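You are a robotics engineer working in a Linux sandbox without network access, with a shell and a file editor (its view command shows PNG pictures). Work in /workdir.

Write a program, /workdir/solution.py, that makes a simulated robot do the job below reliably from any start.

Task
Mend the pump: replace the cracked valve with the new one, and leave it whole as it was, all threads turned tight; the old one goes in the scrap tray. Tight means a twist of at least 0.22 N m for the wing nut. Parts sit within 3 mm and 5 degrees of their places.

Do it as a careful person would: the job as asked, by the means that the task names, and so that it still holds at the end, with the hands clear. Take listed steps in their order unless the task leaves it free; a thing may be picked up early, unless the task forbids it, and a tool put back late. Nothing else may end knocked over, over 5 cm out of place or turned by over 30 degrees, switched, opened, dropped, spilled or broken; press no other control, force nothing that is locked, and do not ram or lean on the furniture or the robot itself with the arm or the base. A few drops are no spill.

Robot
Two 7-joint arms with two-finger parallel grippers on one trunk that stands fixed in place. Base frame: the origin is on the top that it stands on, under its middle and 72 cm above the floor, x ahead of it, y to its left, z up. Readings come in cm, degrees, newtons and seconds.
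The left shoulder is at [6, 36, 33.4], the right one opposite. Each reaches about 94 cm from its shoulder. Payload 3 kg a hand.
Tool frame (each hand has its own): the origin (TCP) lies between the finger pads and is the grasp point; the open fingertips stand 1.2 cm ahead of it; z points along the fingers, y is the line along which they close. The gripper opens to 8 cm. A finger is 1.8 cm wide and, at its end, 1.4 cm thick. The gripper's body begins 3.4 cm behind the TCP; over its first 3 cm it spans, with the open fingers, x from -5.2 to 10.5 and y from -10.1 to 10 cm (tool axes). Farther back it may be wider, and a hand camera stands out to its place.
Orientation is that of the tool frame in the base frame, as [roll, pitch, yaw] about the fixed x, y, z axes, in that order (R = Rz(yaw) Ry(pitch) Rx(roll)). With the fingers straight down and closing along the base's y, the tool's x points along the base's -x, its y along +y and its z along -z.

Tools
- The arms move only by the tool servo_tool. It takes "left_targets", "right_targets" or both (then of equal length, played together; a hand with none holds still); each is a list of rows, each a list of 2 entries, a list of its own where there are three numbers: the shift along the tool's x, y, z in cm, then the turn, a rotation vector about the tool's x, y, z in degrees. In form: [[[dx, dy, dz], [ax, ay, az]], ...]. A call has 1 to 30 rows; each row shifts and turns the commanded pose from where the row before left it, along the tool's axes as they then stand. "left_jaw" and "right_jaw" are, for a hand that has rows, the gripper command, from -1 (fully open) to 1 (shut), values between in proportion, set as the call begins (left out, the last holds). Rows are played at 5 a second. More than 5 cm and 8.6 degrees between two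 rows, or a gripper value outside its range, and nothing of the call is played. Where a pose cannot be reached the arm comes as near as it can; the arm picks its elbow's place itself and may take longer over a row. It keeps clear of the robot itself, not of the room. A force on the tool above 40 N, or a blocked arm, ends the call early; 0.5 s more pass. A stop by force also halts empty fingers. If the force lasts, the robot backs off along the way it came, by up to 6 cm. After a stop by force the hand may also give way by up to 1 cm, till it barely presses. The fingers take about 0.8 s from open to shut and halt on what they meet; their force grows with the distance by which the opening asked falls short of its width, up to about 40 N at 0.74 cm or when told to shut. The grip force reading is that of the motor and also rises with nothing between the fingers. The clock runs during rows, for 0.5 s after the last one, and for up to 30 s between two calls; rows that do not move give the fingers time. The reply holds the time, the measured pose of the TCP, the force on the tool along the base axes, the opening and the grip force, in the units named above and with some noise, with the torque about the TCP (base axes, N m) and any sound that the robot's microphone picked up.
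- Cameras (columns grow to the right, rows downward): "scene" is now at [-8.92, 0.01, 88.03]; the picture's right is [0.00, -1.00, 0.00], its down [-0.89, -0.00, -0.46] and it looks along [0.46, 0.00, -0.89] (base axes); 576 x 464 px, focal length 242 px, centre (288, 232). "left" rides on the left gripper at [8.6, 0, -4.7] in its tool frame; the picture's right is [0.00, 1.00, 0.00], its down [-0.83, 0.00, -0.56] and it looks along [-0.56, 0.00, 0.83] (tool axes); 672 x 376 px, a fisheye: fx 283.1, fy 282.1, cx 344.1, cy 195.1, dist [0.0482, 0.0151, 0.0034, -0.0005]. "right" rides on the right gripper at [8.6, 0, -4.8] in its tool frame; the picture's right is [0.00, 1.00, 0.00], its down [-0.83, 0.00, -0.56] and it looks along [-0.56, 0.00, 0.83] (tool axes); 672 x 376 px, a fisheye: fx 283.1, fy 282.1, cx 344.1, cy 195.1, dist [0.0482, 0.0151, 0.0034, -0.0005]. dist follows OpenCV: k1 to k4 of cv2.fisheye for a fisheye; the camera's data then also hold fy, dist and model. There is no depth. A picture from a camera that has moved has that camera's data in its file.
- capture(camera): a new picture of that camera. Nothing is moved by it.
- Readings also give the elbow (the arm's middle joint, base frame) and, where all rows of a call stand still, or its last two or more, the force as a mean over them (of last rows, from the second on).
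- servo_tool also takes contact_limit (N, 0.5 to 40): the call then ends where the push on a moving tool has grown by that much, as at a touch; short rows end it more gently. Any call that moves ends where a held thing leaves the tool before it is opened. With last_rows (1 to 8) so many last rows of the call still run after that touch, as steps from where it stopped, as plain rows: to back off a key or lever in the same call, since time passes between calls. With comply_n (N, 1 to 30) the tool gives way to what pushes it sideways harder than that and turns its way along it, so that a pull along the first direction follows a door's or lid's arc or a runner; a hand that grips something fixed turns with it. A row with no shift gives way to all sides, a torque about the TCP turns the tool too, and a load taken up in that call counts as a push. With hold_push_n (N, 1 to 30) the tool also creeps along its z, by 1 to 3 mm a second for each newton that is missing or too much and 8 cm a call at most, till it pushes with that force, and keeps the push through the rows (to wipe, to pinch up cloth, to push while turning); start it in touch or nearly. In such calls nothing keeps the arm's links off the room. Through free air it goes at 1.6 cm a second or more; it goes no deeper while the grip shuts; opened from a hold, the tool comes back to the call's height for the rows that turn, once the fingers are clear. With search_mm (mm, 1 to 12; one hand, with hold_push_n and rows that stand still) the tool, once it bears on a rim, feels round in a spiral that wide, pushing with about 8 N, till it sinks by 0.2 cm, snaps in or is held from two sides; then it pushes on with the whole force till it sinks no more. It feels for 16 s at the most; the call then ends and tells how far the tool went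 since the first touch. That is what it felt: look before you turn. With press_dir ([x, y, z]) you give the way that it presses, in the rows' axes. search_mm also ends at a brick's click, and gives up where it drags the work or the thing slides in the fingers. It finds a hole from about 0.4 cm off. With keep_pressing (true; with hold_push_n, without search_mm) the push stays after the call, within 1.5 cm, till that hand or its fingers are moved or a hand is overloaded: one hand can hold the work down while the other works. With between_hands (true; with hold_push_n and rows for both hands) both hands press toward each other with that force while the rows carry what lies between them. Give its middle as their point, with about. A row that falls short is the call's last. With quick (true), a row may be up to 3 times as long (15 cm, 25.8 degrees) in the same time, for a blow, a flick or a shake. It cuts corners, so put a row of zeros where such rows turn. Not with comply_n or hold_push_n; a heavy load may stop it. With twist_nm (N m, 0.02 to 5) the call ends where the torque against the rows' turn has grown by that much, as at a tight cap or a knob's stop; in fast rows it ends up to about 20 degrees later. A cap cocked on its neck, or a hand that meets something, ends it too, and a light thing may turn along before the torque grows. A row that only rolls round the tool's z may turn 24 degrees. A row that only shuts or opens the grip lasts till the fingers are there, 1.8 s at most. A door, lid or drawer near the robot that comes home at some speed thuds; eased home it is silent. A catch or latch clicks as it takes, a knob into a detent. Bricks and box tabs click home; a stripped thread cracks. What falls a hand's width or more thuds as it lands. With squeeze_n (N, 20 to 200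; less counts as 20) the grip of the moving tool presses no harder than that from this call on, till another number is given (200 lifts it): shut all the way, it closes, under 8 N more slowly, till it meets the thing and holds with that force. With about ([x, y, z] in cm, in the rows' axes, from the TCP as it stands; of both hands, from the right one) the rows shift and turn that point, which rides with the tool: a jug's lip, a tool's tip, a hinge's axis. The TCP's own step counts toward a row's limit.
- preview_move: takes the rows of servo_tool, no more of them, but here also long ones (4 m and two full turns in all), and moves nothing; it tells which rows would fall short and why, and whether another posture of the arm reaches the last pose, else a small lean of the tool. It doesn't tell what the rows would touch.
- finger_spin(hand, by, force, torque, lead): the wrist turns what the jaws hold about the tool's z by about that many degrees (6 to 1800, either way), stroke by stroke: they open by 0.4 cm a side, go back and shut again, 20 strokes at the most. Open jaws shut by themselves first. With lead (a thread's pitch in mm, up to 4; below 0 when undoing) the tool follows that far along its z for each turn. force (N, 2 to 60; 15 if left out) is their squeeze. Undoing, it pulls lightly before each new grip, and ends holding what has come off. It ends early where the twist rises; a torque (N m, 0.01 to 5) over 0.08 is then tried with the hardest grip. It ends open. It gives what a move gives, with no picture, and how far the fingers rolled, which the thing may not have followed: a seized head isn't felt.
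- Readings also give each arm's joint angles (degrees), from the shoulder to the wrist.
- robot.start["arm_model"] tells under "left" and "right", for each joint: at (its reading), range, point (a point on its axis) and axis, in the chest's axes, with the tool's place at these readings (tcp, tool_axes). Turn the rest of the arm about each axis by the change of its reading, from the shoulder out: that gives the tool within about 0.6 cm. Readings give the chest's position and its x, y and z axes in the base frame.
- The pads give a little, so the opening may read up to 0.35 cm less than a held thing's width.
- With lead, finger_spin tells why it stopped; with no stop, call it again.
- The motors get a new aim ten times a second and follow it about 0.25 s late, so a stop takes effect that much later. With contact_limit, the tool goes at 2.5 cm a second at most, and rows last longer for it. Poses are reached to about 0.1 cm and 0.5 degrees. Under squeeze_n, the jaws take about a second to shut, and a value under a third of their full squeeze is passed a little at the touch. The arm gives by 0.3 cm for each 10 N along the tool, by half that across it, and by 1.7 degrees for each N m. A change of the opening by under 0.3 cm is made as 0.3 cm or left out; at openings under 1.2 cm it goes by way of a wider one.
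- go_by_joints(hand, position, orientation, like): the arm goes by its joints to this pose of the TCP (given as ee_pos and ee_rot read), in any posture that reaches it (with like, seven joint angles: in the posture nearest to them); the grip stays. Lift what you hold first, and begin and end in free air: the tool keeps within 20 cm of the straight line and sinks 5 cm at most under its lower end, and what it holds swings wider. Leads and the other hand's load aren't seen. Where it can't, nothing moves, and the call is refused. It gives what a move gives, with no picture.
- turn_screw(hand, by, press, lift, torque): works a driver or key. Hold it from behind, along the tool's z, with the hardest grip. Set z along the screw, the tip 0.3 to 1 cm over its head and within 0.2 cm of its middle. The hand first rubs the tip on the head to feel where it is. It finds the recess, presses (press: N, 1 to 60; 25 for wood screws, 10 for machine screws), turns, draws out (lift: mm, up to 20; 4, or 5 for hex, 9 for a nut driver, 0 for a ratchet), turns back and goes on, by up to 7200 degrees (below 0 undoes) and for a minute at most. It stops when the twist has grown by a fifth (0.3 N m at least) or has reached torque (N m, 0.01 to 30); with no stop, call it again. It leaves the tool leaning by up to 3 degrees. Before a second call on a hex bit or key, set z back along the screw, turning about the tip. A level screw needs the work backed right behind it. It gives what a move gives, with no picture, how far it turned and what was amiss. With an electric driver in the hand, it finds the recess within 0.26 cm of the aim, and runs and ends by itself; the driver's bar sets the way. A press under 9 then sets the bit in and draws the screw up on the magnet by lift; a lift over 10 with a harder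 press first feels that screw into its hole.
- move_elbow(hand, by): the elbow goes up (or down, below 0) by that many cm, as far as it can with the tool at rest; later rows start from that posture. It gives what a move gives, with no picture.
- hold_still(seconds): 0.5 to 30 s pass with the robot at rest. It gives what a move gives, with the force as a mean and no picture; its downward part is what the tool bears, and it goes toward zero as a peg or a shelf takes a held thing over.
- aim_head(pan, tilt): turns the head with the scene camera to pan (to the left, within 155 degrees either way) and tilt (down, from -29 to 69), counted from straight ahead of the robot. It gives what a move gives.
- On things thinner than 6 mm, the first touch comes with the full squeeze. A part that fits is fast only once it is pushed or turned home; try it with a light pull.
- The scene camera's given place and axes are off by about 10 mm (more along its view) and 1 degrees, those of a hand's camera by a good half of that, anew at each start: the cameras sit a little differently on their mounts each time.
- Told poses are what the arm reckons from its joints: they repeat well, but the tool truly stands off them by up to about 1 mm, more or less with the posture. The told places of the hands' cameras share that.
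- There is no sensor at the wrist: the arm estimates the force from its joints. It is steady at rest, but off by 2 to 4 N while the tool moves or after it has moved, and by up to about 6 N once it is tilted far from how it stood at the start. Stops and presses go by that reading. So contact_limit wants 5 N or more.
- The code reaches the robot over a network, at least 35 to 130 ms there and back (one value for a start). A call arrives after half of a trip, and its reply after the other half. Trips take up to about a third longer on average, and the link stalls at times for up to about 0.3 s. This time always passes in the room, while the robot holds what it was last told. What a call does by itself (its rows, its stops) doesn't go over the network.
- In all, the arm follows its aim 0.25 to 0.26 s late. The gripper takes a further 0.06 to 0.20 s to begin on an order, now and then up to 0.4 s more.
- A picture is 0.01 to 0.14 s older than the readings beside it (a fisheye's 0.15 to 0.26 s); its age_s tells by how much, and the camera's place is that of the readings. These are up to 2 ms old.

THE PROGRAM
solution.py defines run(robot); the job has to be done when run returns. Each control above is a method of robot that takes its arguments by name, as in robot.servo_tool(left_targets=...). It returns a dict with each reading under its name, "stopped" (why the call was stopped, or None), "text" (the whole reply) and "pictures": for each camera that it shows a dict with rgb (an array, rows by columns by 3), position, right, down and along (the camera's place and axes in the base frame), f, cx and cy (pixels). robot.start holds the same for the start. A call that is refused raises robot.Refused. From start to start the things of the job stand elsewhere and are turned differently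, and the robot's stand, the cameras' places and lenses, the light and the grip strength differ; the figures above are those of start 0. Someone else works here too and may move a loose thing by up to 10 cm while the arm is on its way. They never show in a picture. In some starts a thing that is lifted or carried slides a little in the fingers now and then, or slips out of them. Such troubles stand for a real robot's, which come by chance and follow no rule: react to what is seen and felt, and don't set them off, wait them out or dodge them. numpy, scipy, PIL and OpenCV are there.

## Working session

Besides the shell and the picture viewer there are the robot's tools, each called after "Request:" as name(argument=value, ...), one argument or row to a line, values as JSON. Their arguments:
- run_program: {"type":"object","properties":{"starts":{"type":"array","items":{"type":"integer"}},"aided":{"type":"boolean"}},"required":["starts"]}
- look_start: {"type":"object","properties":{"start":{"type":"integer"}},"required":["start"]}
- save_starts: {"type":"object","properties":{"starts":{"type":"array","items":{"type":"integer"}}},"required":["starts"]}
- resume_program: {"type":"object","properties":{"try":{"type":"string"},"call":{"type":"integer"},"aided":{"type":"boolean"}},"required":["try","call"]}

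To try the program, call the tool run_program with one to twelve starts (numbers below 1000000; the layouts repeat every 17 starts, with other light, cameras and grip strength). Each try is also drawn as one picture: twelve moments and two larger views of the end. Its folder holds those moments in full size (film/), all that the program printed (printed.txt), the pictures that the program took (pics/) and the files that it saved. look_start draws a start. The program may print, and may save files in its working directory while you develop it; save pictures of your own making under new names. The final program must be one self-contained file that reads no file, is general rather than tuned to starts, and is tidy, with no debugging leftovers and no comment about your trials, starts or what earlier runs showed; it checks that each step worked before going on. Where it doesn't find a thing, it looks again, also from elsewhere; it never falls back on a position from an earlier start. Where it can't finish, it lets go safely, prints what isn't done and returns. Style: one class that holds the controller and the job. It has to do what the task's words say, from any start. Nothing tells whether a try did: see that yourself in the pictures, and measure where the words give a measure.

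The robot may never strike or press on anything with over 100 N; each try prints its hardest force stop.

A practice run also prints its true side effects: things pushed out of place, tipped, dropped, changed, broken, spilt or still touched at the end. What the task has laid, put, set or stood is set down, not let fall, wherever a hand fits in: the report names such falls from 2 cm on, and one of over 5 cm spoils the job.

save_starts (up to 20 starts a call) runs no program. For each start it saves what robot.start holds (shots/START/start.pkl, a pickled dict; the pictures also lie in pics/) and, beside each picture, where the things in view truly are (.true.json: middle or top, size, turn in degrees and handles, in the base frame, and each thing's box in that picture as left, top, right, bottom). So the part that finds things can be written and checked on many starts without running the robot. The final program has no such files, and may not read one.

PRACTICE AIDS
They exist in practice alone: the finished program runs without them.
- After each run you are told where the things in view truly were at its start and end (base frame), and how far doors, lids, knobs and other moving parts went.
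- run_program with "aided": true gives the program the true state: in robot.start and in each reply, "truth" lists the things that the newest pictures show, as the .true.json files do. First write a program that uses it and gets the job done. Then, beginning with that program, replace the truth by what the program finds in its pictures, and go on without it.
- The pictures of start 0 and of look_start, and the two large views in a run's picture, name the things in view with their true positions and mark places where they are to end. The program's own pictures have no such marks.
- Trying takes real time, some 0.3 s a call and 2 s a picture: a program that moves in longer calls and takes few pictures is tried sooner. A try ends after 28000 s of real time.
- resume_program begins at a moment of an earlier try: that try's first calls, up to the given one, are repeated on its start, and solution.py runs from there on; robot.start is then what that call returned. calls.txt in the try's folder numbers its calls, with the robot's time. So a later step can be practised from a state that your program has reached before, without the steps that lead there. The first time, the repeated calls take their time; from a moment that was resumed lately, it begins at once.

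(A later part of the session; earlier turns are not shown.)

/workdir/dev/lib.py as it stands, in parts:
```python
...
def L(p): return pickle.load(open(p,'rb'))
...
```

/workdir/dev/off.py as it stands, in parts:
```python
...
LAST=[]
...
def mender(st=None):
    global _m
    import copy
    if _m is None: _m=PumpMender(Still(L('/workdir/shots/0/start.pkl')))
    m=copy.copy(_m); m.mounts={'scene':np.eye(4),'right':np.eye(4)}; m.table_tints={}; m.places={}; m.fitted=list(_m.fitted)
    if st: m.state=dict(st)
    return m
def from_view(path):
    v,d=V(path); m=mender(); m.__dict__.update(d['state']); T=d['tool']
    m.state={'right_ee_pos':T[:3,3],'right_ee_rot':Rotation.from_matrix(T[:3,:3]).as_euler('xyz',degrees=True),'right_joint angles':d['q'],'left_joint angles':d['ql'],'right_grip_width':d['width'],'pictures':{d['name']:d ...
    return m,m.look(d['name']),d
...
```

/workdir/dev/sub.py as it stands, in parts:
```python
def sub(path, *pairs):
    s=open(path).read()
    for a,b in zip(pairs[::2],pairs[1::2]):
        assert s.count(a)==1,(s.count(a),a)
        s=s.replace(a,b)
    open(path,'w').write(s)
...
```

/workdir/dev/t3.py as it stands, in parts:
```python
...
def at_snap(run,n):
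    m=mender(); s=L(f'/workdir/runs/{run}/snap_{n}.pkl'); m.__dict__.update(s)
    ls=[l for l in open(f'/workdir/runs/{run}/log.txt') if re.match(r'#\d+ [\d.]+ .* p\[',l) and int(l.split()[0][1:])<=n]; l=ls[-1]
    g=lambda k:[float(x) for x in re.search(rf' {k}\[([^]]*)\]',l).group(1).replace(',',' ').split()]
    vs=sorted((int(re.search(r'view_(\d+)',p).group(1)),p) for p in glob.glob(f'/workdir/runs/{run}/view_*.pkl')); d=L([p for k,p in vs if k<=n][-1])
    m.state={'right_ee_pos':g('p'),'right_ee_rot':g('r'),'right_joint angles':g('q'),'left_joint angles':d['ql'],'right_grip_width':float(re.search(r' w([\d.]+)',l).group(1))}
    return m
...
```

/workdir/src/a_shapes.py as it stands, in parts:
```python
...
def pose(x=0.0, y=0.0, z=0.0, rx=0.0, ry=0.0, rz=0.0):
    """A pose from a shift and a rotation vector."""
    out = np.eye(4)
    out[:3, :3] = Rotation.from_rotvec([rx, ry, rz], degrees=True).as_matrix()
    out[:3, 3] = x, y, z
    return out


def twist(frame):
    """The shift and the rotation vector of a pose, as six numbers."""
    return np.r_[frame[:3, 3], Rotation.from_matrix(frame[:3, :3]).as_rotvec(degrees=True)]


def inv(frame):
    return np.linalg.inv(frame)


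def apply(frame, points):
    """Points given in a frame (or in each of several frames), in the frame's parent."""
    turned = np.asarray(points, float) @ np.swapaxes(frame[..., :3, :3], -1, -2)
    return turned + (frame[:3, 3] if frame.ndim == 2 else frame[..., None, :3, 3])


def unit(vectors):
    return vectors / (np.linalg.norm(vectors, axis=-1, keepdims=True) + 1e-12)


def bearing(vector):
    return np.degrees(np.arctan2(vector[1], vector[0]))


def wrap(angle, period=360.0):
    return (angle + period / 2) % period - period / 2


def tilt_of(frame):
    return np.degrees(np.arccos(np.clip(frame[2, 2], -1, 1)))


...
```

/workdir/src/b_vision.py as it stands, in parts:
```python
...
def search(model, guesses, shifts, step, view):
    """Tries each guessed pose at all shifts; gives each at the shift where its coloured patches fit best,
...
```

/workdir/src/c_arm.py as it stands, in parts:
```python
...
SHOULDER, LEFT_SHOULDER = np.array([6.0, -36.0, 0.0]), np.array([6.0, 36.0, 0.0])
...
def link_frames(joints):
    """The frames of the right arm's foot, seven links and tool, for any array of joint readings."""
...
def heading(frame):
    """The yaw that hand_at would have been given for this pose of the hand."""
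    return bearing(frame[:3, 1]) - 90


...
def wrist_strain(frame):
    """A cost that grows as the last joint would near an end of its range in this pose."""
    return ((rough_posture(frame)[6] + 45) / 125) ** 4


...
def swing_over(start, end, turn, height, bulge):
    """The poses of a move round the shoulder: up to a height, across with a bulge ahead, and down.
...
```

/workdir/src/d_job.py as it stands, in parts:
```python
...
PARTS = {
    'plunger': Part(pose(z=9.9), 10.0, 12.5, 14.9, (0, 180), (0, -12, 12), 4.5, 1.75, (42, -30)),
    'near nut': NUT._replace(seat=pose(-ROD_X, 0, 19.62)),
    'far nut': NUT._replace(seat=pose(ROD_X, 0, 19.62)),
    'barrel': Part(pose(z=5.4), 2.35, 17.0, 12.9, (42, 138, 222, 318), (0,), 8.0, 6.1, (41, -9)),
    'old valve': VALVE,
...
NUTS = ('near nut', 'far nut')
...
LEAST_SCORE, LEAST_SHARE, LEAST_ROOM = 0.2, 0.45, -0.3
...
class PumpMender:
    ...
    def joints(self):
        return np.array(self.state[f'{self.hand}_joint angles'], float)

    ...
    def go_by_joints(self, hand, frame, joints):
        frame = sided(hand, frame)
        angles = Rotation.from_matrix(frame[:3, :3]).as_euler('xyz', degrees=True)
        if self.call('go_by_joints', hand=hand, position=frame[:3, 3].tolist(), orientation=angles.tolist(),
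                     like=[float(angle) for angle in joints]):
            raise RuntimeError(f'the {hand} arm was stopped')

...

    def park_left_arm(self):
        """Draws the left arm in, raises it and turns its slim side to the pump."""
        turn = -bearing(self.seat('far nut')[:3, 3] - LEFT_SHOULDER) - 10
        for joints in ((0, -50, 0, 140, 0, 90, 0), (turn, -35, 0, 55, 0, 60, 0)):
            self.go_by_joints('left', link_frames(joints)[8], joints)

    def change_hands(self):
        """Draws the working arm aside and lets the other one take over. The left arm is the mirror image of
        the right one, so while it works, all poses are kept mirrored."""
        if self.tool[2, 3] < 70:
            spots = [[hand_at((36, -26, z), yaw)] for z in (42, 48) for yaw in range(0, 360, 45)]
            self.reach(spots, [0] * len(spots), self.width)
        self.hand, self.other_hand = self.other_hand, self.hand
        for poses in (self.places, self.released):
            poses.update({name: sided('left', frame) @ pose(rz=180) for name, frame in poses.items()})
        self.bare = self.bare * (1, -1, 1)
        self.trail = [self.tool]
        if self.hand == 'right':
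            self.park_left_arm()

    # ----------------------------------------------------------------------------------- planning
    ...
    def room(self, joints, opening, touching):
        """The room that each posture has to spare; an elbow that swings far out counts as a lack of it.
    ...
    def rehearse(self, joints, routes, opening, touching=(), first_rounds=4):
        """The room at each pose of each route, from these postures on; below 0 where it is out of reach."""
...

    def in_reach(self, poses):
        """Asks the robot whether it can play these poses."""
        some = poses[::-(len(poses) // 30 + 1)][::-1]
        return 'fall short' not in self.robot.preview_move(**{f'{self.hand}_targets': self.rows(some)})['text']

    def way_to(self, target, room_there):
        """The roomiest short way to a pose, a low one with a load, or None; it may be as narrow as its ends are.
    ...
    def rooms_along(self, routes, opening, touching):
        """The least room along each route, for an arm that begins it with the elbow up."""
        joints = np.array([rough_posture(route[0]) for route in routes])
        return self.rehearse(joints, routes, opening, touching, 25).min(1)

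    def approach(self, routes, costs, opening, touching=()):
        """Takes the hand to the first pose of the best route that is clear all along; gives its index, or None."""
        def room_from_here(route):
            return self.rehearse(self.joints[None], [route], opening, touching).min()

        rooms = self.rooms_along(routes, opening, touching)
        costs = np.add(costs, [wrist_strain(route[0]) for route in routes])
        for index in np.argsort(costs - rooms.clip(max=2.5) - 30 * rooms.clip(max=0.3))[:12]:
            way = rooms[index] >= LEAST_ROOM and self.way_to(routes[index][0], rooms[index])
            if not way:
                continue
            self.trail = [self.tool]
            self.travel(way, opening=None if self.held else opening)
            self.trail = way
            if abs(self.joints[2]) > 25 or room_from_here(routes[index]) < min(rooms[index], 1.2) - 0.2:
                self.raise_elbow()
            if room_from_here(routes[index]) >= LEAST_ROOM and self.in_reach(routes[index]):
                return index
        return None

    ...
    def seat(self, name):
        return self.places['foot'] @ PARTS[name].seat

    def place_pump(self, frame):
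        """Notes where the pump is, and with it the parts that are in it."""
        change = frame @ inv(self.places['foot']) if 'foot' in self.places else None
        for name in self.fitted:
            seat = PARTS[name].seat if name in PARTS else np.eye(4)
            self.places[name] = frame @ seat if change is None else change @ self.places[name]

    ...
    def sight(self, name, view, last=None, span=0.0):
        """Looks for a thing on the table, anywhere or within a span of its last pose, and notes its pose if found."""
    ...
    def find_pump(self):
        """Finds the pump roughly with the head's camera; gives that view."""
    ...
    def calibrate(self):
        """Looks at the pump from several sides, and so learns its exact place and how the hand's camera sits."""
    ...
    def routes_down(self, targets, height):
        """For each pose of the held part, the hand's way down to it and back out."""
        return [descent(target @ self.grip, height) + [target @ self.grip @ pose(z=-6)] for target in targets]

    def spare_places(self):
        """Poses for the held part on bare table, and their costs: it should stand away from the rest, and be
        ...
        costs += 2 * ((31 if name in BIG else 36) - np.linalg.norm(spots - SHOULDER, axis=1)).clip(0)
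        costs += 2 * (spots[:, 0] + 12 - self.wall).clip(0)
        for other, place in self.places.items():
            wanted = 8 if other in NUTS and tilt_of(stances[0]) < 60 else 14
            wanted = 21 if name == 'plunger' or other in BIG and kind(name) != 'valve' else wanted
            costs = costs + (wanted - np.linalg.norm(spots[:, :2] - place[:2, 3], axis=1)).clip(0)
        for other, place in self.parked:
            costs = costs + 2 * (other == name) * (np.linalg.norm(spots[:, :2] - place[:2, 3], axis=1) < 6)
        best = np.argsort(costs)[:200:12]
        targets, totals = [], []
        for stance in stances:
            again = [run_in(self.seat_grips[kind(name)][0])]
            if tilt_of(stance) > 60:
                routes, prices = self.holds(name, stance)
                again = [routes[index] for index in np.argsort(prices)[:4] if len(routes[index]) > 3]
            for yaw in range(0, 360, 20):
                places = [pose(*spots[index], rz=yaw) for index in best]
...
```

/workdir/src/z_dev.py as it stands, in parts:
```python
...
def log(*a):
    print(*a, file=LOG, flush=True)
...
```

```bash
cd /workdir && cat > /tmp/q.py <<'E'
exec(open('/workdir/dev/off.py').read())
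d=L('runs/029_start167/view_1.pkl'); im=d['lens']['rgb']
from PIL import Image
Image.fromarray(im).resize((1152,928),Image.LANCZOS).save('/tmp/a.png')
E
python /tmp/q.py; cat src/b_vision.py | sed -n 1,225p
```

```text
# ----------------------------------------------------------------------------------------- vision

View = namedtuple('View', 'lens camera image colours robot hidden')
Outline = namedtuple('Outline', 'points outward colours')
Sighting = namedtuple('Sighting', 'frame score share')

# log(R/G), log(G/B) and log(G), each less that of the table top: means and spreads
COLOURS = {
    'table': ((-0.02, -0.05, -0.25), (0.07, 0.13, 0.5)),
    'green': ((-0.45, 0.1, -1.2), (0.2, 0.25, 0.6)),
    'shaded green': ((-0.12, 0.42, -1.5), (0.1, 0.15, 0.4)),
    'wood': ((0.19, 0.22, -0.6), (0.07, 0.12, 0.5)),
    'brass': ((0.2, 0.8, -0.8), (0.13, 0.3, 0.7)),
    'orange': ((0.38, 0.35, -0.7), (0.11, 0.2, 0.5)),
    'rust': ((0.48, 0.09, -0.9), (0.12, 0.13, 0.55)),
    'rubber': ((0.08, -0.1, -1.35), (0.1, 0.14, 0.5)),
}


def tints(image):
    logs = np.log(image + 6)
    return np.stack([logs[..., 0] - logs[..., 1], logs[..., 1] - logs[..., 2], logs[..., 1]], -1)


def colour_chances(image, table, rim):
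    """For each colour, a picture of how likely each pixel is to have it.
    Steel and paper only show by being darker, and bluer, than what is around them."""
    seen = tints(cv2.GaussianBlur(image, (0, 0), 0.6)) - table
    fits = np.array([np.exp(-0.5 * (((seen - mean) / spread) ** 2).sum(-1)) for mean, spread in COLOURS.values()])
    rims = cv2.morphologyEx(seen[..., 2], cv2.MORPH_BLACKHAT, np.ones((rim, rim), np.uint8))
    grey = -6 * seen[..., :2].sum(-1)
    chances = dict(zip(COLOURS, fits / (fits.sum(0) + 0.02)))
    return dict(chances, green=chances['green'] + chances['shaded green'], paper=grey.clip(-0.5, 1.5),
                steel=(2.5 * rims).clip(max=0.6) + 0.6 * grey.clip(-0.5, 2.5))


def project(lens, points):
    """Pixels of points in the camera's frame, and whether they are in the picture."""
    across = np.hypot(points[..., 0], points[..., 1]) + 1e-9
    angle = np.arctan2(across, points[..., 2])
    if 'dist' in lens:
        scale = angle * np.polyval([*lens['dist'][::-1], 1], angle.clip(max=1.5) ** 2) / across
    else:
        scale = np.tan(angle.clip(max=1.4)) / across
    pixels = points[..., :2] * scale[..., None] * (lens['f'], lens.get('fy', lens['f'])) + (lens['cx'], lens['cy'])
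    size = np.array(lens['rgb'].shape[1::-1])
    return pixels, (angle < 1.03) & ((pixels > 3) & (pixels < size - 4)).all(-1)


def shadow_mask(lens, camera, clouds):
    """The pixels behind convex things, each given by its corners."""
    mask = np.zeros(lens['rgb'].shape[:2], np.uint8)
    for cloud in clouds:
        points = apply(inv(camera), cloud)
        if (points[:, 2] > 0).mean() > 0.5:
            cv2.fillConvexPoly(mask, cv2.convexHull(project(lens, points)[0].round().astype(np.int32)), 1)
    return cv2.dilate(mask, np.ones((3, 3), np.uint8)) > 0


def in_sight(view, points):
    """Row and column of points in the base frame, and whether nothing known hides them."""
    pixels, seen = project(view.lens, apply(inv(view.camera), points))
    cells = tuple(np.moveaxis((pixels * seen[..., None]).round().astype(int), -1, 0)[::-1])
    return cells, seen & ~view.hidden[cells]


def depths(model, eye, points):
    """Where the rays from the eye enter each piece: 1 is at the point, infinity a miss."""
    out = []
    for part in model:
        normals, offsets = part.planes[:, :3], part.planes[:, 3] + 0.02
        rate = (points - eye) @ normals.T
        cross = -(normals @ eye + offsets) / (rate + 1e-12)
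        enter, leave = np.where(rate < 0, cross, 0).max(1), np.where(rate < 0, np.inf, cross).min(1)
        out.append(np.where(enter < leave, enter, np.inf))
    return np.array(out)


def outline(model, frame, view, spacing):
    """Points on the model's visible edges, so many pixels apart, each with a one pixel step off its piece."""
    eye = (inv(frame) @ view.camera)[:, 3]
    edges, owners = [], []
    for index, part in enumerate(model):
        facing = part.sides @ eye > 0
        crease = (part.sides[:, 0, :3] * part.sides[:, 1, :3]).sum(1) < 0.7
        edges.append(part.edges[(facing.sum(1) == 1) | (facing.all(1) & crease)])
        owners += [index] * len(edges[-1])
    edges, eye = np.concatenate(edges), eye[:3]
    rays = unit(edges - eye)
    run = np.r_[0, np.cumsum(np.linalg.norm(rays[:, 1] - rays[:, 0], axis=1)) * view.lens['f'] / spacing]
    at = np.interp(np.arange(0.5, run[-1]), run, np.arange(len(run)))
    first, last = np.moveaxis(edges[at.astype(int)], 1, 0)
    owners = np.array(owners)[at.astype(int)]
    points = first + (last - first) * (at % 1)[:, None]
    outward = unit(np.cross(points - eye, last - first))
    middles = np.array([part.corners.mean(0) for part in model])[owners]
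    outward *= (np.sign(((points - middles) * outward).sum(1)) * np.linalg.norm(points - eye, axis=1))[:, None]
    seen = depths(model, eye, points).min(0) > 1
    colours = np.array([part.colour for part in model])[owners]
    return Outline(points[seen], outward[seen] / view.lens['f'], colours[seen])


def colour_probes(model, frame, view, gap):
    """Pairs of points, gap pixels within and without the model's coloured patches, and each patch's colour."""
    line = outline(model, frame, view, 1.5 * gap)
    pairs = line.points + np.array([-gap, gap])[:, None, None] * line.outward
    eye = (inv(frame) @ view.camera)[:3, 3]
    names = np.array([part.colour for part in model] + [''])
    within, without = (names[np.r_[depths(model, eye, side), np.full((1, len(side)), 9)].argmin(0)] for side in pairs)
    useful = (within == line.colours) & (without != line.colours) & (line.colours != '')
    return apply(frame, pairs[:, useful]), line.colours[useful]


def search(model, guesses, shifts, step, view):
    """Tries each guessed pose at all shifts; gives each at the shift where its coloured patches fit best,
    with a score up to 1, the best first."""
    distance = np.linalg.norm(guesses[0][:3, 3] - view.camera[:3, 3])
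    gap = max(1.3, step * view.lens['f'] / distance)
    names = sorted({part.colour for part in model} - {''})
    chances = np.array([cv2.GaussianBlur(view.colours[name], (0, 0), gap / 2.5) for name in names])

    def scores(pairs, colours, moves):
        cells, seen = in_sight(view, pairs + moves[:, None, None])
        found, seen = chances[(np.searchsorted(names, colours), *cells)], seen.all(1)
        return ((found[:, 0] - found[:, 1]).clip(-1, 1) * seen).sum(1) / np.maximum(seen.sum(1), 0.6 * len(colours) + 2)

    best = []
    for guess in guesses:
        pairs, colours = colour_probes(model, guess, view, gap)
        likely = shifts
        for probes, kept in ((6, 4000), (24, 100), (len(colours) + 1, 1)):
            if len(likely) > kept or kept == 1:
                few = slice(0, None, len(colours) // probes + 1)
                score = np.concatenate([scores(pairs[:, few], colours[few], some)
                                        for some in np.array_split(likely, len(likely) // 2000 + 1)])
                likely = likely[np.argsort(-score)[:kept]]
        best.append((pose(*likely[0]) @ guess, score.max()))
    return sorted(best, key=lambda found: -found[1])


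def nearest_edges(image, pixels, normals, reach):
    """How far along its normal each pixel is from an edge in the picture, and that edge's contrast."""
    steps = np.arange(-reach - 1.5, reach + 1.6, 0.5)
    profile = 0
    for aside in (-1.2, 0, 1.2):
        start = pixels + aside * normals[:, ::-1] * (1, -1)
        grid = (start[:, None] + steps[:, None] * normals[:, None]).astype(np.float32)
        profile = profile + cv2.remap(image, grid, None, cv2.INTER_CUBIC, borderMode=cv2.BORDER_REPLICATE) / 3
    slope = np.linalg.norm(profile[:, 4:] - profile[:, :-4], axis=2)
    contrast = (slope / (np.linalg.norm(profile[:, 4:] + profile[:, :-4], axis=2) / 2 + 30))[:, 1:-1]
    before, here, after, steps = slope[:, :-2], slope[:, 1:-1], slope[:, 2:], steps[3:-3]
    contrast = contrast * ((here >= before) & (here > after))
    best = np.arange(len(here)), (contrast.clip(max=0.3) * np.exp(-0.5 * (steps / (0.6 * reach)) ** 2)).argmax(1)
    bend = np.minimum(before[best] - 2 * here[best] + after[best], -1e-6)
    return steps[best[1]] + 0.25 * ((before[best] - after[best]) / bend).clip(-1, 1), contrast[best]


def fit(model, frame, views, slack, camera_slack=(1e-6,) * 6, reaches=(5, 4, 3, 3, 2, 2)):
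    """Fits the model's edges to the pictures. The slacks say how far the pose, and the camera on its mount,
    may be off. Gives the pose, the camera's change and the share of edges that were found."""
    prior = np.diag(1 / np.r_[slack, camera_slack] ** 2)
    change = np.zeros(12)
    for reach in reaches:
        normal, pull, found = prior.copy(), -prior @ change, [False]
        now = nudged(frame, change[:6])
        for view in views:
            line = outline(model, now, view, 3.0)
            seen = in_sight(view, apply(now, line.points))[1]
            if not seen.any():
                continue
            to_camera = inv(view.camera @ pose(*change[6:]))
            points, outward = apply(now, line.points[seen]), line.outward[seen] @ now[:3, :3].T
            local = apply(to_camera, points)
            pixels = project(view.lens, local)[0]
            along = unit(np.cross(local, outward @ to_camera[:3, :3].T))
            normals = unit(project(view.lens, local + 0.01 * along)[0] - pixels)[:, ::-1] * (1, -1)
            offsets, contrast = nearest_edges(view.image, pixels, normals, reach)
            rate = np.stack([((project(view.lens, local + 1e-4 * axis)[0] - pixels) * normals).sum(1) / 1e-4
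                             for axis in np.eye(3)], 1)
            in_base = rate @ to_camera[:3, :3]
            slopes = np.c_[in_base, np.radians(np.cross(points - now[:3, 3], in_base)),
                           -rate, -np.radians(np.cross(local, rate))]
            scale = max(0.6, reach / 3)
            weights = ((contrast - 0.03) / 0.15).clip(0, 1) / (1 + (offsets / scale) ** 2) ** 2 / (3 * scale ** 2)
            normal += slopes.T @ (slopes * weights[:, None])
            pull += slopes.T @ (weights * offsets)
            found += list((np.abs(offsets) < 1.2) & (contrast > 0.05))
        change += np.linalg.solve(normal, pull)
    return nudged(frame, change[:6]), change[6:], np.mean(found)


def locate(model, guesses, spans, step, turns, view, slack, rivals=1):
    """Searches round the guesses; for so many of the best, narrows the shift and the turns (rotation vectors)
    down and fits the edges. Gives the winner's pose, the score of its colours and the share of its edges."""
    def narrowed(frame, score):
        for part, turn in product((1 / 2, 1 / 4, 1 / 8), turns):
            turned = [nudged(frame, np.r_[0, 0, 0, turn] * part * count) for count in (0, -1, 1, -2, 2)]
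            shifts = lattice(np.minimum(spans, 2 * step * part), step * part)
            frame, score = search(model, turned, shifts, step * part, view)[0]
        frame, _, share = fit(model, frame, [view], slack)
        return Sighting(frame, score, share)

    best = search(model, guesses, lattice(spans, step), step, view)[:rivals]
    return max((narrowed(*found) for found in best), key=merit)


def merit(sighting):
    return sighting.score + 2 * sighting.share


def flap_turn(view, frame):
    """How far the new valve is turned from this frame: the cut round its flap is a dark ring, open at the hinge."""
    rings = np.array([drum(radius, 0.36, 0.36, sides=360)[:360] for radius in np.arange(1.6, 2.0, 0.04)])
    eye = (inv(frame) @ view.camera)[:3, 3]
    seen = in_sight(view, apply(frame, rings))[1].all(0) & (depths(MODELS['new valve'], eye, rings[0]).min(0) > 1)
    pixels = project(view.lens, apply(inv(view.camera) @ frame, rings))[0].astype(np.float32)
    light = cv2.remap(view.image, pixels, None, cv2.INTER_CUBIC).sum(-1) + 10
    depth = 1 - light.min(0) / np.minimum(light[0], light[-1])
    usual = np.percentile(depth[seen], 65) if seen.any() else 0
    cut = (depth.clip(max=usual) - usual / 2) * seen
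    hinge = np.abs(wrap(np.arange(360) - np.arange(360)[:, None] - 270)) < 32
    return np.argmin(hinge @ cut)
```

View /tmp/a.png

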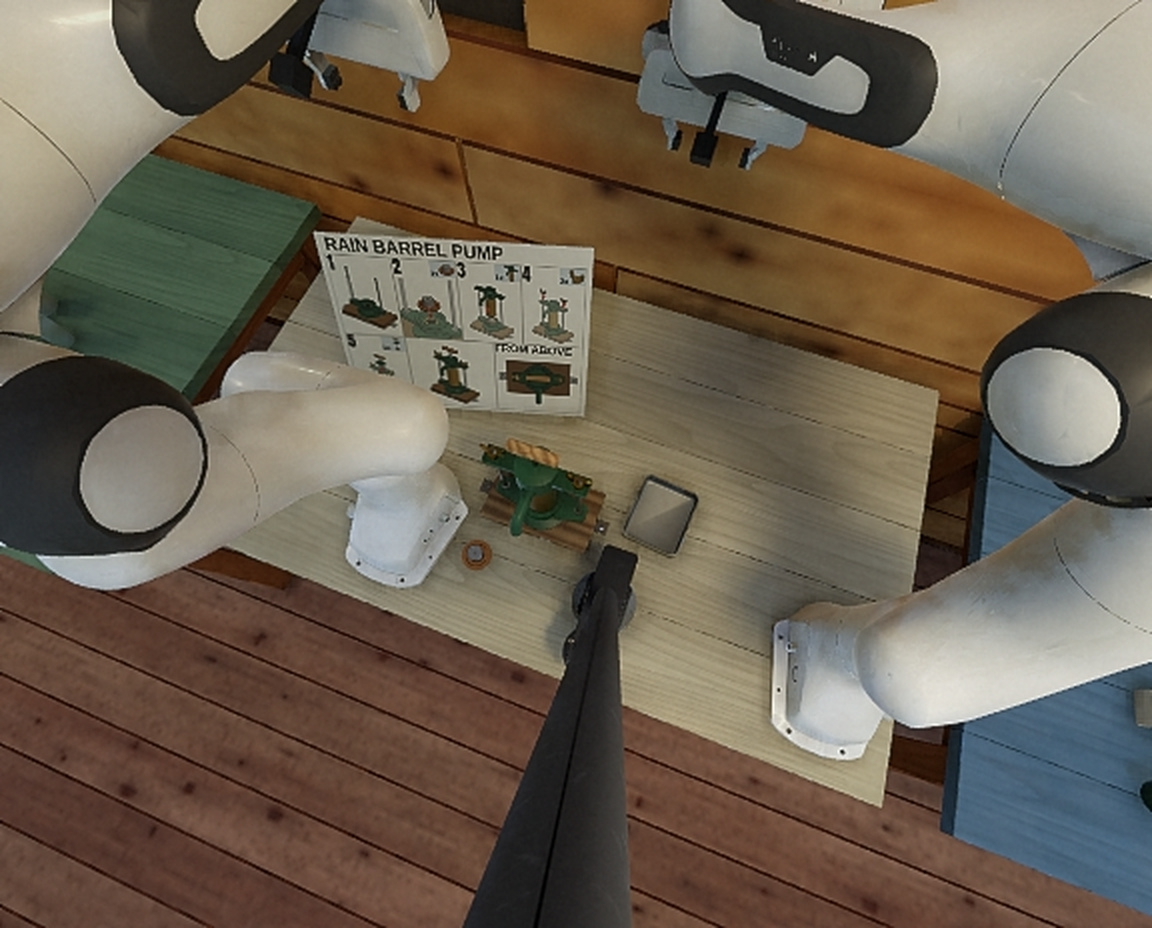

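```bash
cd /workdir && cat > /tmp/q.py <<'E'
exec(open('/workdir/dev/off.py').read())
import re
run='029_start167'
m=mender(); s=L(f'runs/{run}/snap_229.pkl'); m.__dict__.update(s)
ls=[l for l in open(f'runs/{run}/log.txt') if re.match(r'#\d+ [\d.]+ .* p\[',l) and int(l.split()[0][1:])<=229]
def g(l,k): return [float(x) for x in re.search(rf' {k}\[([^]]*)\]',l).group(1).replace(',',' ').split()]
l=ls[-1]; r=[x for x in ls if x.startswith('#216')][0]
m.state={'left_ee_pos':g(l,'p'),'left_ee_rot':g(l,'r'),'left_joint angles':g(l,'q'),'right_joint angles':g(r,'q'),'left_grip_width':2.49}
m.in_reach=lambda p:True
print(m.hand,m.joints,twist(m.tool),m.room(m.joints[None],m.width,()), len(m.trail), {k:v[:3,3].round(1) for k,v in m.places.items()})
t,c=m.spare_places(); routes=m.routes_down(t,4.0)
rooms=m.rooms_along(routes,m.width,['table']); costs=np.add(c,[wrist_strain(r[0]) for r in routes])
for i in np.argsort(costs-rooms.clip(max=2.5)-30*rooms.clip(max=.3))[:12]:
    T=routes[i][0]; print(T[:3,3].round(1),round(heading(T)),round(tilt_of(T)),rooms[i].round(1),costs[i].round(1), bool(m.way_to(T,rooms[i])))
T=routes[np.argsort(costs-rooms.clip(max=2.5)-30*rooms.clip(max=.3))[0]][0]
turn=wrap(heading(T)-heading(m.tool))
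for h in (6,13,20,27,34,41,48):
  for b in (0,10,20):
    w=swing_over(m.tool,T,turn,h,b); print(h,b,m.rehearse(m.joints[None],[w],m.width)[0].round(1)[:22])
pickle.dump({k:v for k,v in m.__dict__.items() if k not in('robot','in_reach')},open('/tmp/m167.pkl','wb'))
E
python /tmp/q.py 2>&1 | cut -c1-200; grep -c "preview" runs/029_start167/log.txt
```

```text
left [116.   8.   2. 167.  -8.  55.   0.] [  0.74 -22.75   6.13 129.39 -67.23  60.38] [1.63] 31 {'board': array([ 11.9, -15. ,  -0. ]), 'foot': array([ 11.9, -15. ,  -0. ]), 'leaflet': array([ 33.7, -
[21.  18.1  6.4] 64 130 0.4 2.8 False
[21.1 18.1  6.4] 44 130 0.4 2.9 False
[21.  17.9  6.6] 64 135 1.2 4.3 False
[15.1 19.   6.4] 24 130 0.4 3.5 False
[20.9 17.9  6.6] 44 135 1.2 4.4 False
[15.1 19.   6.4] 4 130 0.4 3.9 False
[20.9 21.9  6.6] 44 135 1.2 4.8 False
[26.9 17.   6.4] -196 130 0.3 4.1 False
[20.9 18.   6.6] 24 135 0.8 4.6 False
[14.9 19.   6.6] 24 135 1.2 5.0 False
[20.9 22.   6.6] 24 135 1.1 5.0 False
[20.8 17.8  6.8] 44 140 1.9 5.9 False
6 0 [ 1.9  0.6 -1.9 -4.4 -4.4 -4.1 -2.8 -2.  -0.6  0.6 -0.6 -2.9 -3.5 -2.5  0.5  0.5]
6 10 [ 1.9  0.3 -3.4 -4.4 -3.1 -2.4 -4.3 -2.9 -2.4 -2.  -0.7  0.7  0.7  0.7 -0.  -0.8 -1.4 -1.3 -0.6  0.5  0.5]
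6 20 [ 1.9  0.1 -3.1 -3.7 -3.  -2.5 -3.  -1.8 -0.3  1.4  1.9  0.6 -1.4 -2.9 -2.9 -2.9 -1.7 -0.4  0.8  1.1  1.2  1.3]
13 0 [ 3.1  2.9 -0.4 -2.9 -4.3 -4.2 -4.6 -3.  -1.5 -3.  -4.2 -2.9 -6.  -6.2 -3.1  0.2 -0.   0.4]
13 10 [ 3.1  2.9 -0.7 -4.2 -4.2 -1.9 -2.2 -3.2 -1.6  0.7  2.6  2.   2.   0.6 -1.3 -2.6 -3.2 -2.9 -2.  -1.   0.2 -0. ]
13 20 [ 3.1  2.9 -0.6 -3.1 -3.3 -3.  -2.5 -3.  -1.8 -0.3  1.5  3.9  4.   2.9  1.7  1.1  0.9  1.2  1.8  2.   1.6  1.2]
20 0 [ 3.1  2.6  2.1 -1.4 -4.1 -4.2 -4.  -4.5 -3.2 -1.2 -3.6 -4.9 -3.5 -3.2 -3.3 -1.   1.2  0.9  0.2 -0.1  0.3]
20 10 [ 3.1  2.6  2.1 -1.3 -4.2 -3.1 -0.5 -1.7 -2.1 -0.7  0.7  2.3  1.6  1.6  1.8  0.1 -1.  -1.4 -1.1 -0.2  1.   1.2]
20 20 [ 3.1  2.6  2.1 -1.  -2.6 -1.   0.5 -1.3 -0.3  0.7  1.4  2.7  4.   4.   4.   4.   3.7  2.8  1.6  0.8  0.3  0.2]
27 0 [ 3.1  2.7  2.2  1.9  1.6 -2.2 -3.9 -4.5 -4.  -4.4 -3.  -0.9  0.5 -0.9 -0.8  0.  -1.6 -1.8 -3.4 -1.2  1.1  0.9]
27 10 [ 3.1  2.7  2.2  1.9  1.6 -1.7 -3.5 -1.8  0.8 -1.  -0.9  1.   3.3  4.   4.   4.   4.   3.8  2.3  0.3 -1.4 -2.6]
27 20 [ 3.1  2.7  2.2  1.9  1.6 -1.1 -1.6  0.3  3.5  3.3  3.7  4.   4.   4.   4.   2.7  0.6 -1.1 -2.2 -2.5 -2.7 -3.5]
34 0 [ 3.1  2.6  2.1  1.7  1.4  1.2 -2.6 -3.5 -3.5 -3.5 -4.2 -2.4 -0.3  3.7  4.   2.1  0.1 -0.6 -3.6 -7.4 -5.5 -2.9]
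34 10 [ 3.1  2.6  2.1  1.7  1.4  1.2 -1.5 -2.4 -0.5  1.2 -0.1  0.3  2.2  4.   4.   4.   3.5  1.7  0.2 -0.7 -1.6 -3. ]
34 20 [ 3.1  2.6  2.1  1.7  1.4  1.2 -0.8 -0.5  1.7  4.   4.   4.   4.   4.   4.   4.   1.4 -1.  -3.  -4.4 -5.3 -5.9]
41 0 [ 3.1  2.7  2.2  1.8  1.5  1.3  1.1  1.1 -2.4 -4.  -2.1 -3.2 -4.1 -1.9  0.6  1.3 -1.3 -2.7 -5.8 -7.5 -6.9 -9.4]
41 10 [ 3.1  2.7  2.2  1.8  1.5  1.3  1.1  1.1 -1.1 -1.2  0.9  1.7  0.9  1.6  3.5  3.4  0.7 -1.5 -2.9 -3.2 -4.8 -6.8]
41 20 [ 3.1  2.7  2.2  1.8  1.5  1.3  1.1  1.1 -0.2  0.7  3.1  4.   4.   4.   4.   3.9  1.4 -0.8 -3.1 -4.8 -5.9 -6.1]
48 0 [-9. -9. -9. -9. -9. -9. -9. -9. -9. -9. -9. -9. -9. -9. -9. -9. -9. -9. -9. -9. -9. -9.]
48 10 [-9. -9. -9. -9. -9. -9. -9. -9. -9. -9. -9. -9. -9. -9. -9. -9. -9. -9. -9. -9. -9. -9.]
48 20 [-9. -9. -9. -9. -9. -9. -9. -9. -9. -9. -9. -9. -9. -9. -9. -9. -9. -9. -9. -9. -9. -9.]
0
```

```bash
cd /workdir && cp src/d_job.py dev/d_job_v8.py && cat > /tmp/e.py <<'E'
exec(open('/workdir/dev/sub.py').read())
sub(J,'''        rooms = self.rooms_along(routes, opening, touching)
        costs = np.add(costs, [wrist_strain(route[0]) for route in routes])
        for index in np.argsort(costs - rooms.clip(max=2.5) - 30 * rooms.clip(max=0.3))[:12]:
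            way = rooms[index] >= LEAST_ROOM and self.way_to(routes[index][0], rooms[index])
            if not way:
                continue
''','''        rooms, starts = self.rooms_along(routes, opening, touching), np.array([route[0] for route in routes])
        costs = np.add(costs, list(map(wrist_strain, starts))) - rooms.clip(max=2.5) - 30 * rooms.clip(max=0.3)
        costs[rooms < LEAST_ROOM] = np.inf
        for _ in range(min(14, np.isfinite(costs).sum())):
            index = np.argmin(costs)
            costs += 1.5 * (np.linalg.norm((starts - starts[index])[:, :3, 3], axis=1) < 10)
            costs[index] = np.inf
            way = self.way_to(starts[index], rooms[index])
            if not way:
                continue
''','best = np.argsort(costs)[:200:12]','best = np.argsort(costs)[:700][np.arange(len(costs[:700]) ** 0.4, dtype=int) ** 2]')
E
cat dev/sub.py; cat > /tmp/q.py <<'E'
exec(open('/workdir/dev/off.py').read())
m=mender(); m.__dict__.update(L('/tmp/m167.pkl')); m.in_reach=lambda p:True
import matplotlib; matplotlib.use('Agg'); import matplotlib.pyplot as P
name,spots=m.held,m.bare
costs = 0.1 * np.linalg.norm(spots[:, :2] - PARTS[name].aside, axis=1)
costs += 2 * (36 - np.linalg.norm(spots - SHOULDER, axis=1)).clip(0)
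costs += 2 * (spots[:, 0] + 12 - m.wall).clip(0)
for other, place in m.places.items():
    wanted = 8 if other in NUTS else 14
    costs = costs + (wanted - np.linalg.norm(spots[:, :2] - place[:2, 3], axis=1)).clip(0)
P.figure(figsize=(7,7)); P.scatter(spots[:,1],spots[:,0],c=costs.clip(max=8),s=25); P.colorbar()
for k,v in m.places.items(): P.text(v[1,3],v[0,3],k)
o=np.argsort(costs); P.plot(spots[o[:200:12],1],spots[o[:200:12],0],'rx')
P.axis('equal'); P.savefig('/tmp/a.png',dpi=80)
E
python /tmp/q.py
```

```text
def sub(path, *pairs):
    s=open(path).read()
    for a,b in zip(pairs[::2],pairs[1::2]):
        assert s.count(a)==1,(s.count(a),a)
        s=s.replace(a,b)
    open(path,'w').write(s)
J='/workdir/src/d_job.py'; A='/workdir/src/a_shapes.py'; B='/workdir/src/b_vision.py'; C='/workdir/src/c_arm.py'; Z='/workdir/src/z_dev.py'Traceback (most recent call last):
  File "/tmp/q.py", line 3, in <module>
    import matplotlib; matplotlib.use('Agg'); import matplotlib.pyplot as P
    ^^^^^^^^^^^^^^^^^
ModuleNotFoundError: No module named 'matplotlib'
```

View /tmp/a.png

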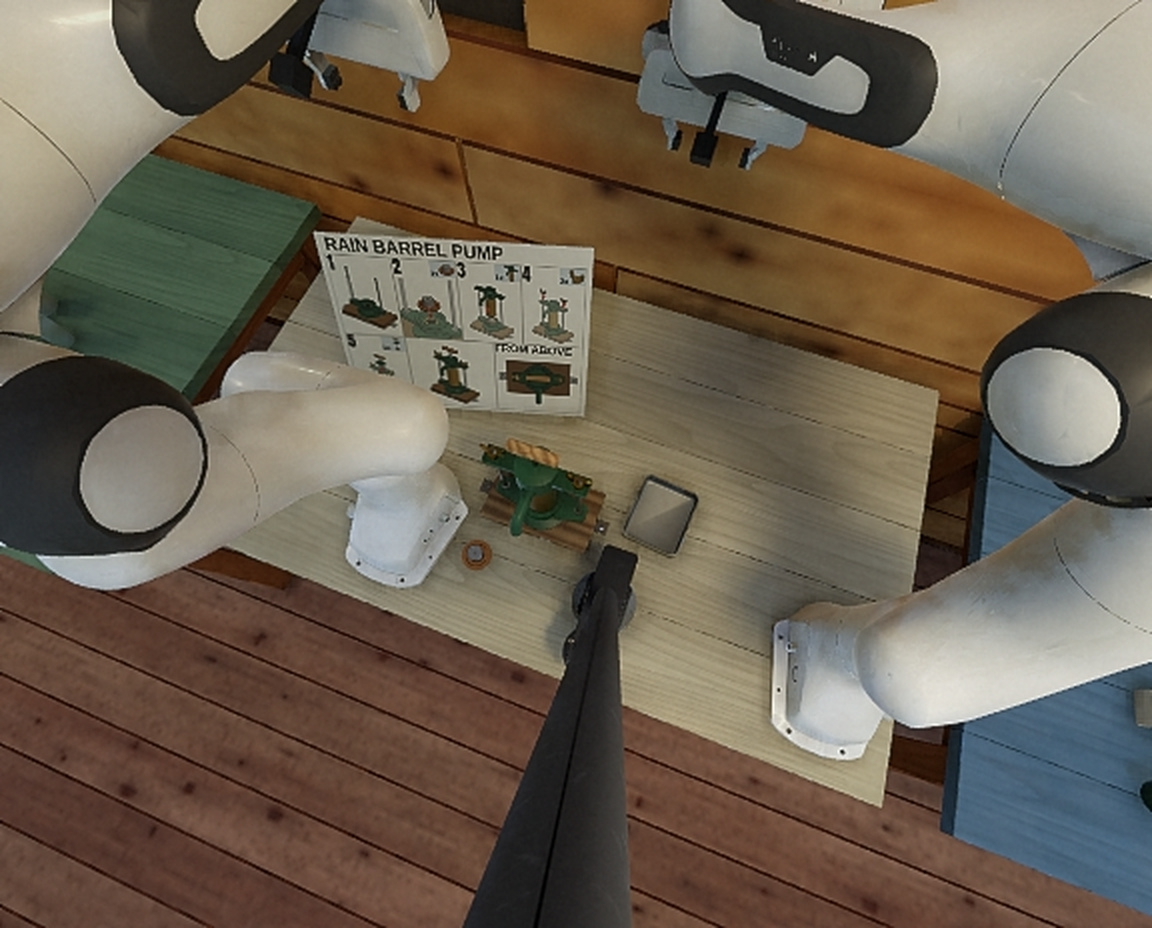

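```bash
cd /workdir && cat > /tmp/q.py <<'E'
exec(open('/workdir/dev/off.py').read())
m=mender(); m.__dict__.update(L('/tmp/m167.pkl')); m.in_reach=lambda p:True
name,spots=m.held,m.bare
costs = 0.1 * np.linalg.norm(spots[:, :2] - PARTS[name].aside, axis=1)
costs += 2 * (36 - np.linalg.norm(spots - SHOULDER, axis=1)).clip(0)
costs += 2 * (spots[:, 0] + 12 - m.wall).clip(0)
for other, place in m.places.items():
    wanted = 8 if other in NUTS else 14
    costs = costs + (wanted - np.linalg.norm(spots[:, :2] - place[:2, 3], axis=1)).clip(0)
D={(int(x),int(y)):c for (x,y,z),c in zip(spots,costs)}
print('wall',m.wall,{k:v[:2,3].round() for k,v in m.places.items()})
for x in range(58,8,-2): print(f'{x:3d}',''.join('.' if (x,y) not in D else str(min(9,int(D[x,y]))) for y in range(-26,48,1)))
print('    '+''.join(f'{y:<10d}' for y in range(-26,48,10)))
E
python /tmp/q.py; for r in runs/*_start116 runs/*_start133 runs/*_start150; do echo $r; grep -A14 "left_jaw': 1.0" $r/log.txt | grep "reach" | head -2; done
```

```text
wall 56.0 {'board': array([ 12., -15.]), 'foot': array([ 12., -15.]), 'leaflet': array([ 34., -37.]), 'tray': array([17.,  4.]), 'plunger': array([42., 30.]), 'near nut': array([34., -2.]), 'far nut': array([32.,  6.]), 'barrel': array([42.,  9.]), 'old valve': array([17.,  4.])}
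 58 ..........................................................................
 56 ..........................................................................
 54 ..........................................................................
 52 .............9999999999999999999999999999999999999999999999999999999......
 50 ..............999999999999999999999999999999999999999999999999999999......
 48 ..............999999999999999999999999999999999999999999999999999999......
 46 ...............55555555678999999999999999999999999999999999999999999......
 44 ...............11111112345678999999999999999999999999999999999999987......
 42 ................1111112345678999999999999999999999999999999999999987......
 40 ................1111123456788999999999999999999999999999999999999987......
 38 .................112334678899999999999999988888888999999999999999876......
 36 ..................23455789999999999999998876666667899999999999988766......
 34 ..................234567999999999999999866554444566788999999888766544.....
 32 ...................3345667899999999998765443322334556677777776655444......
 30 ...................1233445..........76543322222222334455555554444444......
 28 ..................1001..................1222222222233333333334444444......
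 26 ..................310.....................22222222233333333334444444......
 24 ..........................................22222222233333333334444444......
 22 ...........................................322222223333333333444444.......
 20 ...........................................422222233333333333444..........
 18 ...........................................532222233333333334.............
 16 ..........................................75322223333333333...............
 14 ..........................................6422223333333333................
 12 ..........................................5322233333333333................
 10 .........................................5322333333333333.................
    -26       -16       -6        4         14        24        34        44        
runs/017_start116
runs/019_start116
runs/020_start116
runs/021_start116
#192 294.5 approach<approach<reach 30  p[16.35, 10.18, 63.28] r[165.4, 28.2, 98.2] F[1.2, -0.2, 0.8] Tz-0.1 w2.46 g33.0 q[ 95 -61  -6 130 -24  85   9]  left joints allow a turn about the tool's z of: [250.0, -190.0]
#193 298.5 approach<approach<reach 17  p[35.93, 9.02, 6.61] r[179.8, -43.5, 110.2] F[0.4, 0.4, 1.5] Tz0.12 w2.46 g33.2 q[ 82  32 -33 126   1  68 -24]  left joints allow a turn about the tool's z of: [200.0, -160.0]
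runs/023_start133
#220 318.2 approach<approach<reach 30  p[34.98, 20.64, 75.87] r[-166.6, 58.1, 138.7] F[4.2, -0.4, 2.6] Tz-0.16 w1.62 g33.6 q[ 57 -60 -17 123   0  58  -9]  left joints allow a turn about the tool's z of: [240.0, -160.0]
#221 324.7 approach<approach<reach 30  p[34.19, -15.02, 6.57] r[-146.3, -13.5, -35.0] F[-0.8, 0.5, 3.2] Tz0.19 w1.61 g33.6 q[  89   38  -22  111  -29   48 -118]  left joints allow a turn about the tool's z of: [100.0, -150.0]
runs/025_start150
#216 347.5 approach<approach<reach 30  p[18.94, 10.86, 57.45] r[156.1, 22.0, 77.4] F[-2.0, -1.2, -0.5] Tz0.11 w2.5 g31.3 q[102 -69 -13 141 -33  83  -6]  left joints allow a turn about the tool's z of: [230.0, -210.0]
#217 352.1 approach<approach<reach 20  p[30.14, -12.78, 6.52] r[180.0, -45.0, 52.0] F[0.9, -0.1, -0.5] Tz0.07 w2.5 g31.1 q[101  43 -29 107 -17  64 -42]  left joints allow a turn about the tool's z of: [180.0, -70.0]
```

```bash
cd /workdir && cat > /tmp/e.py <<'E'
exec(open('/workdir/dev/sub.py').read())
sub(J,'''        rooms = self.rooms_along(routes, opening, touching)
        costs = np.add(costs, [wrist_strain(route[0]) for route in routes])
        for index in np.argsort(costs - rooms.clip(max=2.5) - 30 * rooms.clip(max=0.3))[:12]:
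            way = rooms[index] >= LEAST_ROOM and self.way_to(routes[index][0], rooms[index])
            if not way:
                continue
''','''        rooms, starts = self.rooms_along(routes, opening, touching), np.array([route[0] for route in routes])
        costs = np.add(costs, list(map(wrist_strain, starts))) - rooms.clip(max=2.5) - 30 * rooms.clip(max=0.3)
        costs[rooms < LEAST_ROOM] = np.inf
        for _ in range(min(14, np.isfinite(costs).sum())):
            index = np.argmin(costs)
            costs += np.linalg.norm((starts - starts[index])[:, :3, 3], axis=1) < 10  # next, rather try elsewhere
            costs[index] = np.inf
            way = self.way_to(starts[index], rooms[index])
            if not way:
                continue
''','best = np.argsort(costs)[:200:12]','best = np.argsort(costs)[np.arange(0, min(len(costs), 500) ** 0.5, 1.25).astype(int) ** 2]',
'''    def park_left_arm(self):
        """Draws the left arm in, raises it and turns its slim side to the pump."""
        turn = -bearing(self.seat('far nut')[:3, 3] - LEFT_SHOULDER) - 10
        for joints in ((0, -50, 0, 140, 0, 90, 0), (turn, -35, 0, 55, 0, 60, 0)):
            self.go_by_joints('left', link_frames(joints)[8], joints)
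''','''    def park_other_arm(self):
        """Draws the idle arm in and raises it; the left one, which is near the pump, turns its slim side to that."""
        turn = -bearing(self.seat('far nut')[:3, 3] - LEFT_SHOULDER) - 10 if self.other_hand == 'left' else 0
        for joints in ((0, -50, 0, 140, 0, 90, 0), (turn, -35, 0, 55, 0, 60, 0)):
            self.go_by_joints(self.other_hand, link_frames(joints)[8], joints)
''','''        if self.hand == 'right':
            self.park_left_arm()
''','''        self.park_other_arm()
''','''        self.park_left_arm()
        self.calibrate()''','''        self.park_other_arm()
        self.calibrate()''')
E
python /tmp/e.py; grep -n "park_left" dev/*.py | head; cat > /tmp/q.py <<'E'
exec(open('/workdir/dev/off.py').read())
for qr in (None,(0,-35,0,55,0,60,0)):
  m=mender(); m.__dict__.update(L('/tmp/m167.pkl')); m.in_reach=lambda p:True
  if qr: m.state['right_joint angles']=qr; print(link_frames(qr)[8][:3,3])
  def tr(way,opening=None): print('way',len(way),[w[:3,3].round().tolist() for w in way[::6]],way[-1][:3,3]); raise StopIteration
  m.travel=tr; w=m.way_to
  def wt(T,r): x=w(T,r); print('  ',T[:3,3].round(),round(heading(T)),r.round(1),bool(x)); return x
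  m.way_to=wt
  t,c=m.spare_places()
  try: print(m.approach(m.routes_down(t,4.0),c,m.width,['table']))
  except StopIteration: pass
E
python /tmp/q.py
```

```text
dev/d_job_v1.py:126:    def park_left_arm(self):
dev/d_job_v1.py:382:        self.park_left_arm()
dev/d_job_v2.py:164:    def park_left_arm(self, work):
dev/d_job_v2.py:481:        self.park_left_arm(self.seat('far nut'))
dev/d_job_v2.py:541:                self.park_left_arm(self.places[name])
dev/d_job_v2.py:622:        self.park_left_arm(self.seat('far nut'))
dev/d_job_v3.py:166:    def park_left_arm(self, work):
dev/d_job_v3.py:525:        self.park_left_arm(self.seat('far nut'))
dev/d_job_v3.py:585:                self.park_left_arm(self.places[name])
dev/d_job_v3.py:669:        self.park_left_arm(self.seat('far nut'))
   [15. 19.  6.] 24 0.4 False
   [15. 18.  6.] 24 0.4 False
   [26. 20.  7.] 64 1.2 False
   [15. 19.  6.] 4 0.4 False
   [26. 20.  7.] 64 2.4 False
   [15. 18.  6.] 4 0.4 False
   [26. 20.  7.] 44 0.8 False
   [15. 19.  7.] 24 1.2 False
   [25. 21.  7.] 44 0.3 False
   [15. 19.  6.] -16 0.4 False
   [25. 21.  7.] 64 1.9 False
   [15. 18.  7.] 24 1.2 False
   [26. 20.  7.] -176 1.1 False
   [15. 19.  7.] 4 1.2 False
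None
[ 18.87 -36.   115.18]
   [15. 18.  6.] 24 0.4 True
way 41 [[1.0, -23.0, 6.0], [1.0, -23.0, 33.0], [10.0, -16.0, 41.0], [21.0, -4.0, 41.0], [22.0, 6.0, 41.0], [16.0, 16.0, 41.0], [15.0, 18.0, 22.0]] [15.07 18.03  6.43]
```

```bash
cd /workdir && cat > dev/wide.py <<'E'
"""wide searches in first scene views of all runs"""
import sys
exec(open('/workdir/dev/off.py').read())
from multiprocessing import Pool
def one(p):
    d=L(p); tr={t['name']:t for t in d['truth']}
    if 'pump plunger' not in tr or d['name']!='scene': return None
    m=mender(); T=d['tool']
    m.state={'right_ee_pos':T[:3,3],'right_ee_rot':Rotation.from_matrix(T[:3,:3]).as_euler('xyz',degrees=True),'right_joint angles':d['q'],'left_joint angles':d['ql'],'right_grip_width':d['width'],'pictures':{'scene':d['lens']},'head pan, tilt':(0,0)}
    view=m.find_pump(); rough=m.places['foot']; exact=pose(*tr['pump plunger']['centre'][:2],rz=90); m.place_pump(exact)
    seen,true=(unit(apply(inv(view.camera)@f,(0,0,12))) for f in(rough,exact)); view=view._replace(camera=view.camera@pose(0,0,0,*np.degrees(np.cross(seen,true))))
    out=[]
    for name,key in (('leaflet','leaflet'),('new valve','new valve'),('tray','scrap')):
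        t=time.process_time(); LAST.clear(); ok=m.sight(name,view); t=time.process_time()-t
        b=max((r for r,_ in LAST),key=merit); c=tr.get(key); c=c and c.get('centre',c.get('top'))
        out.append((name,ok,None if not(ok and c) else float(np.linalg.norm(m.places[name][:2,3]-c[:2])),b.score,b.share,t))
    return p.split('/')[1],out
ps={}
for p in sorted(glob.glob('runs/0[12]*/view_1.pkl')): ps[p.split('start')[1]]=p
R=[r for r in Pool(2).map(one,list(ps.values())) if r]
print(len(R))
for k in range(3):
    rows=[(n,*o[k]) for n,o in R]; good=[r for r in rows if r[2] and r[3] is not None and r[3]<(5 if k==0 else 2.5)]
    print(rows[0][1],'good',len(good),'min score %.2f share %.2f'%(min(r[4] for r in good),min(r[5] for r in good)),'p10 share %.2f'%np.percentile([r[5] for r in good],10),'cpu %.1f'%np.mean([r[6] for r in rows]))
    for r in rows:
        if r not in good: print('   ',r[0],r[2],r[3] and round(r[3],1),'%.2f %.2f'%r[4:6])
E
export OMP_NUM_THREADS=1; time python dev/wide.py
```

```text
73
leaflet good 70 min score 0.67 share 0.73 p10 share 0.84 cpu 0.5
    022_start123 True None 0.84 0.93
    025_start149 True None 0.78 0.85
    028_start157 True None 0.94 0.92
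new valve good 60 min score 0.31 share 0.74 p10 share 0.80 cpu 0.1
    014_start13 False None 0.30 0.31
    028_start115 False None 0.38 0.73
    019_start116 True 71.5 0.63 0.71
    028_start132 False None 0.45 0.43
    023_start133 False None 0.42 0.63
    023_start135 False None 0.55 0.34
    023_start138 False None 0.61 0.33
    025_start144 False None 0.45 0.55
    025_start149 False None 0.47 0.46
    025_start150 True 72.6 0.49 0.64
    028_start156 False None 0.60 0.33
    029_start166 False None 0.43 0.54
    029_start167 False None 0.57 0.42
tray good 70 min score 0.38 share 0.70 p10 share 0.82 cpu 0.9
    014_start0 False None 0.50 0.54
    022_start123 False None 0.34 0.81
    023_start140 False None 0.34 0.53
real	1m57.416s
user	3m23.973s
sys	0m0.840s
```

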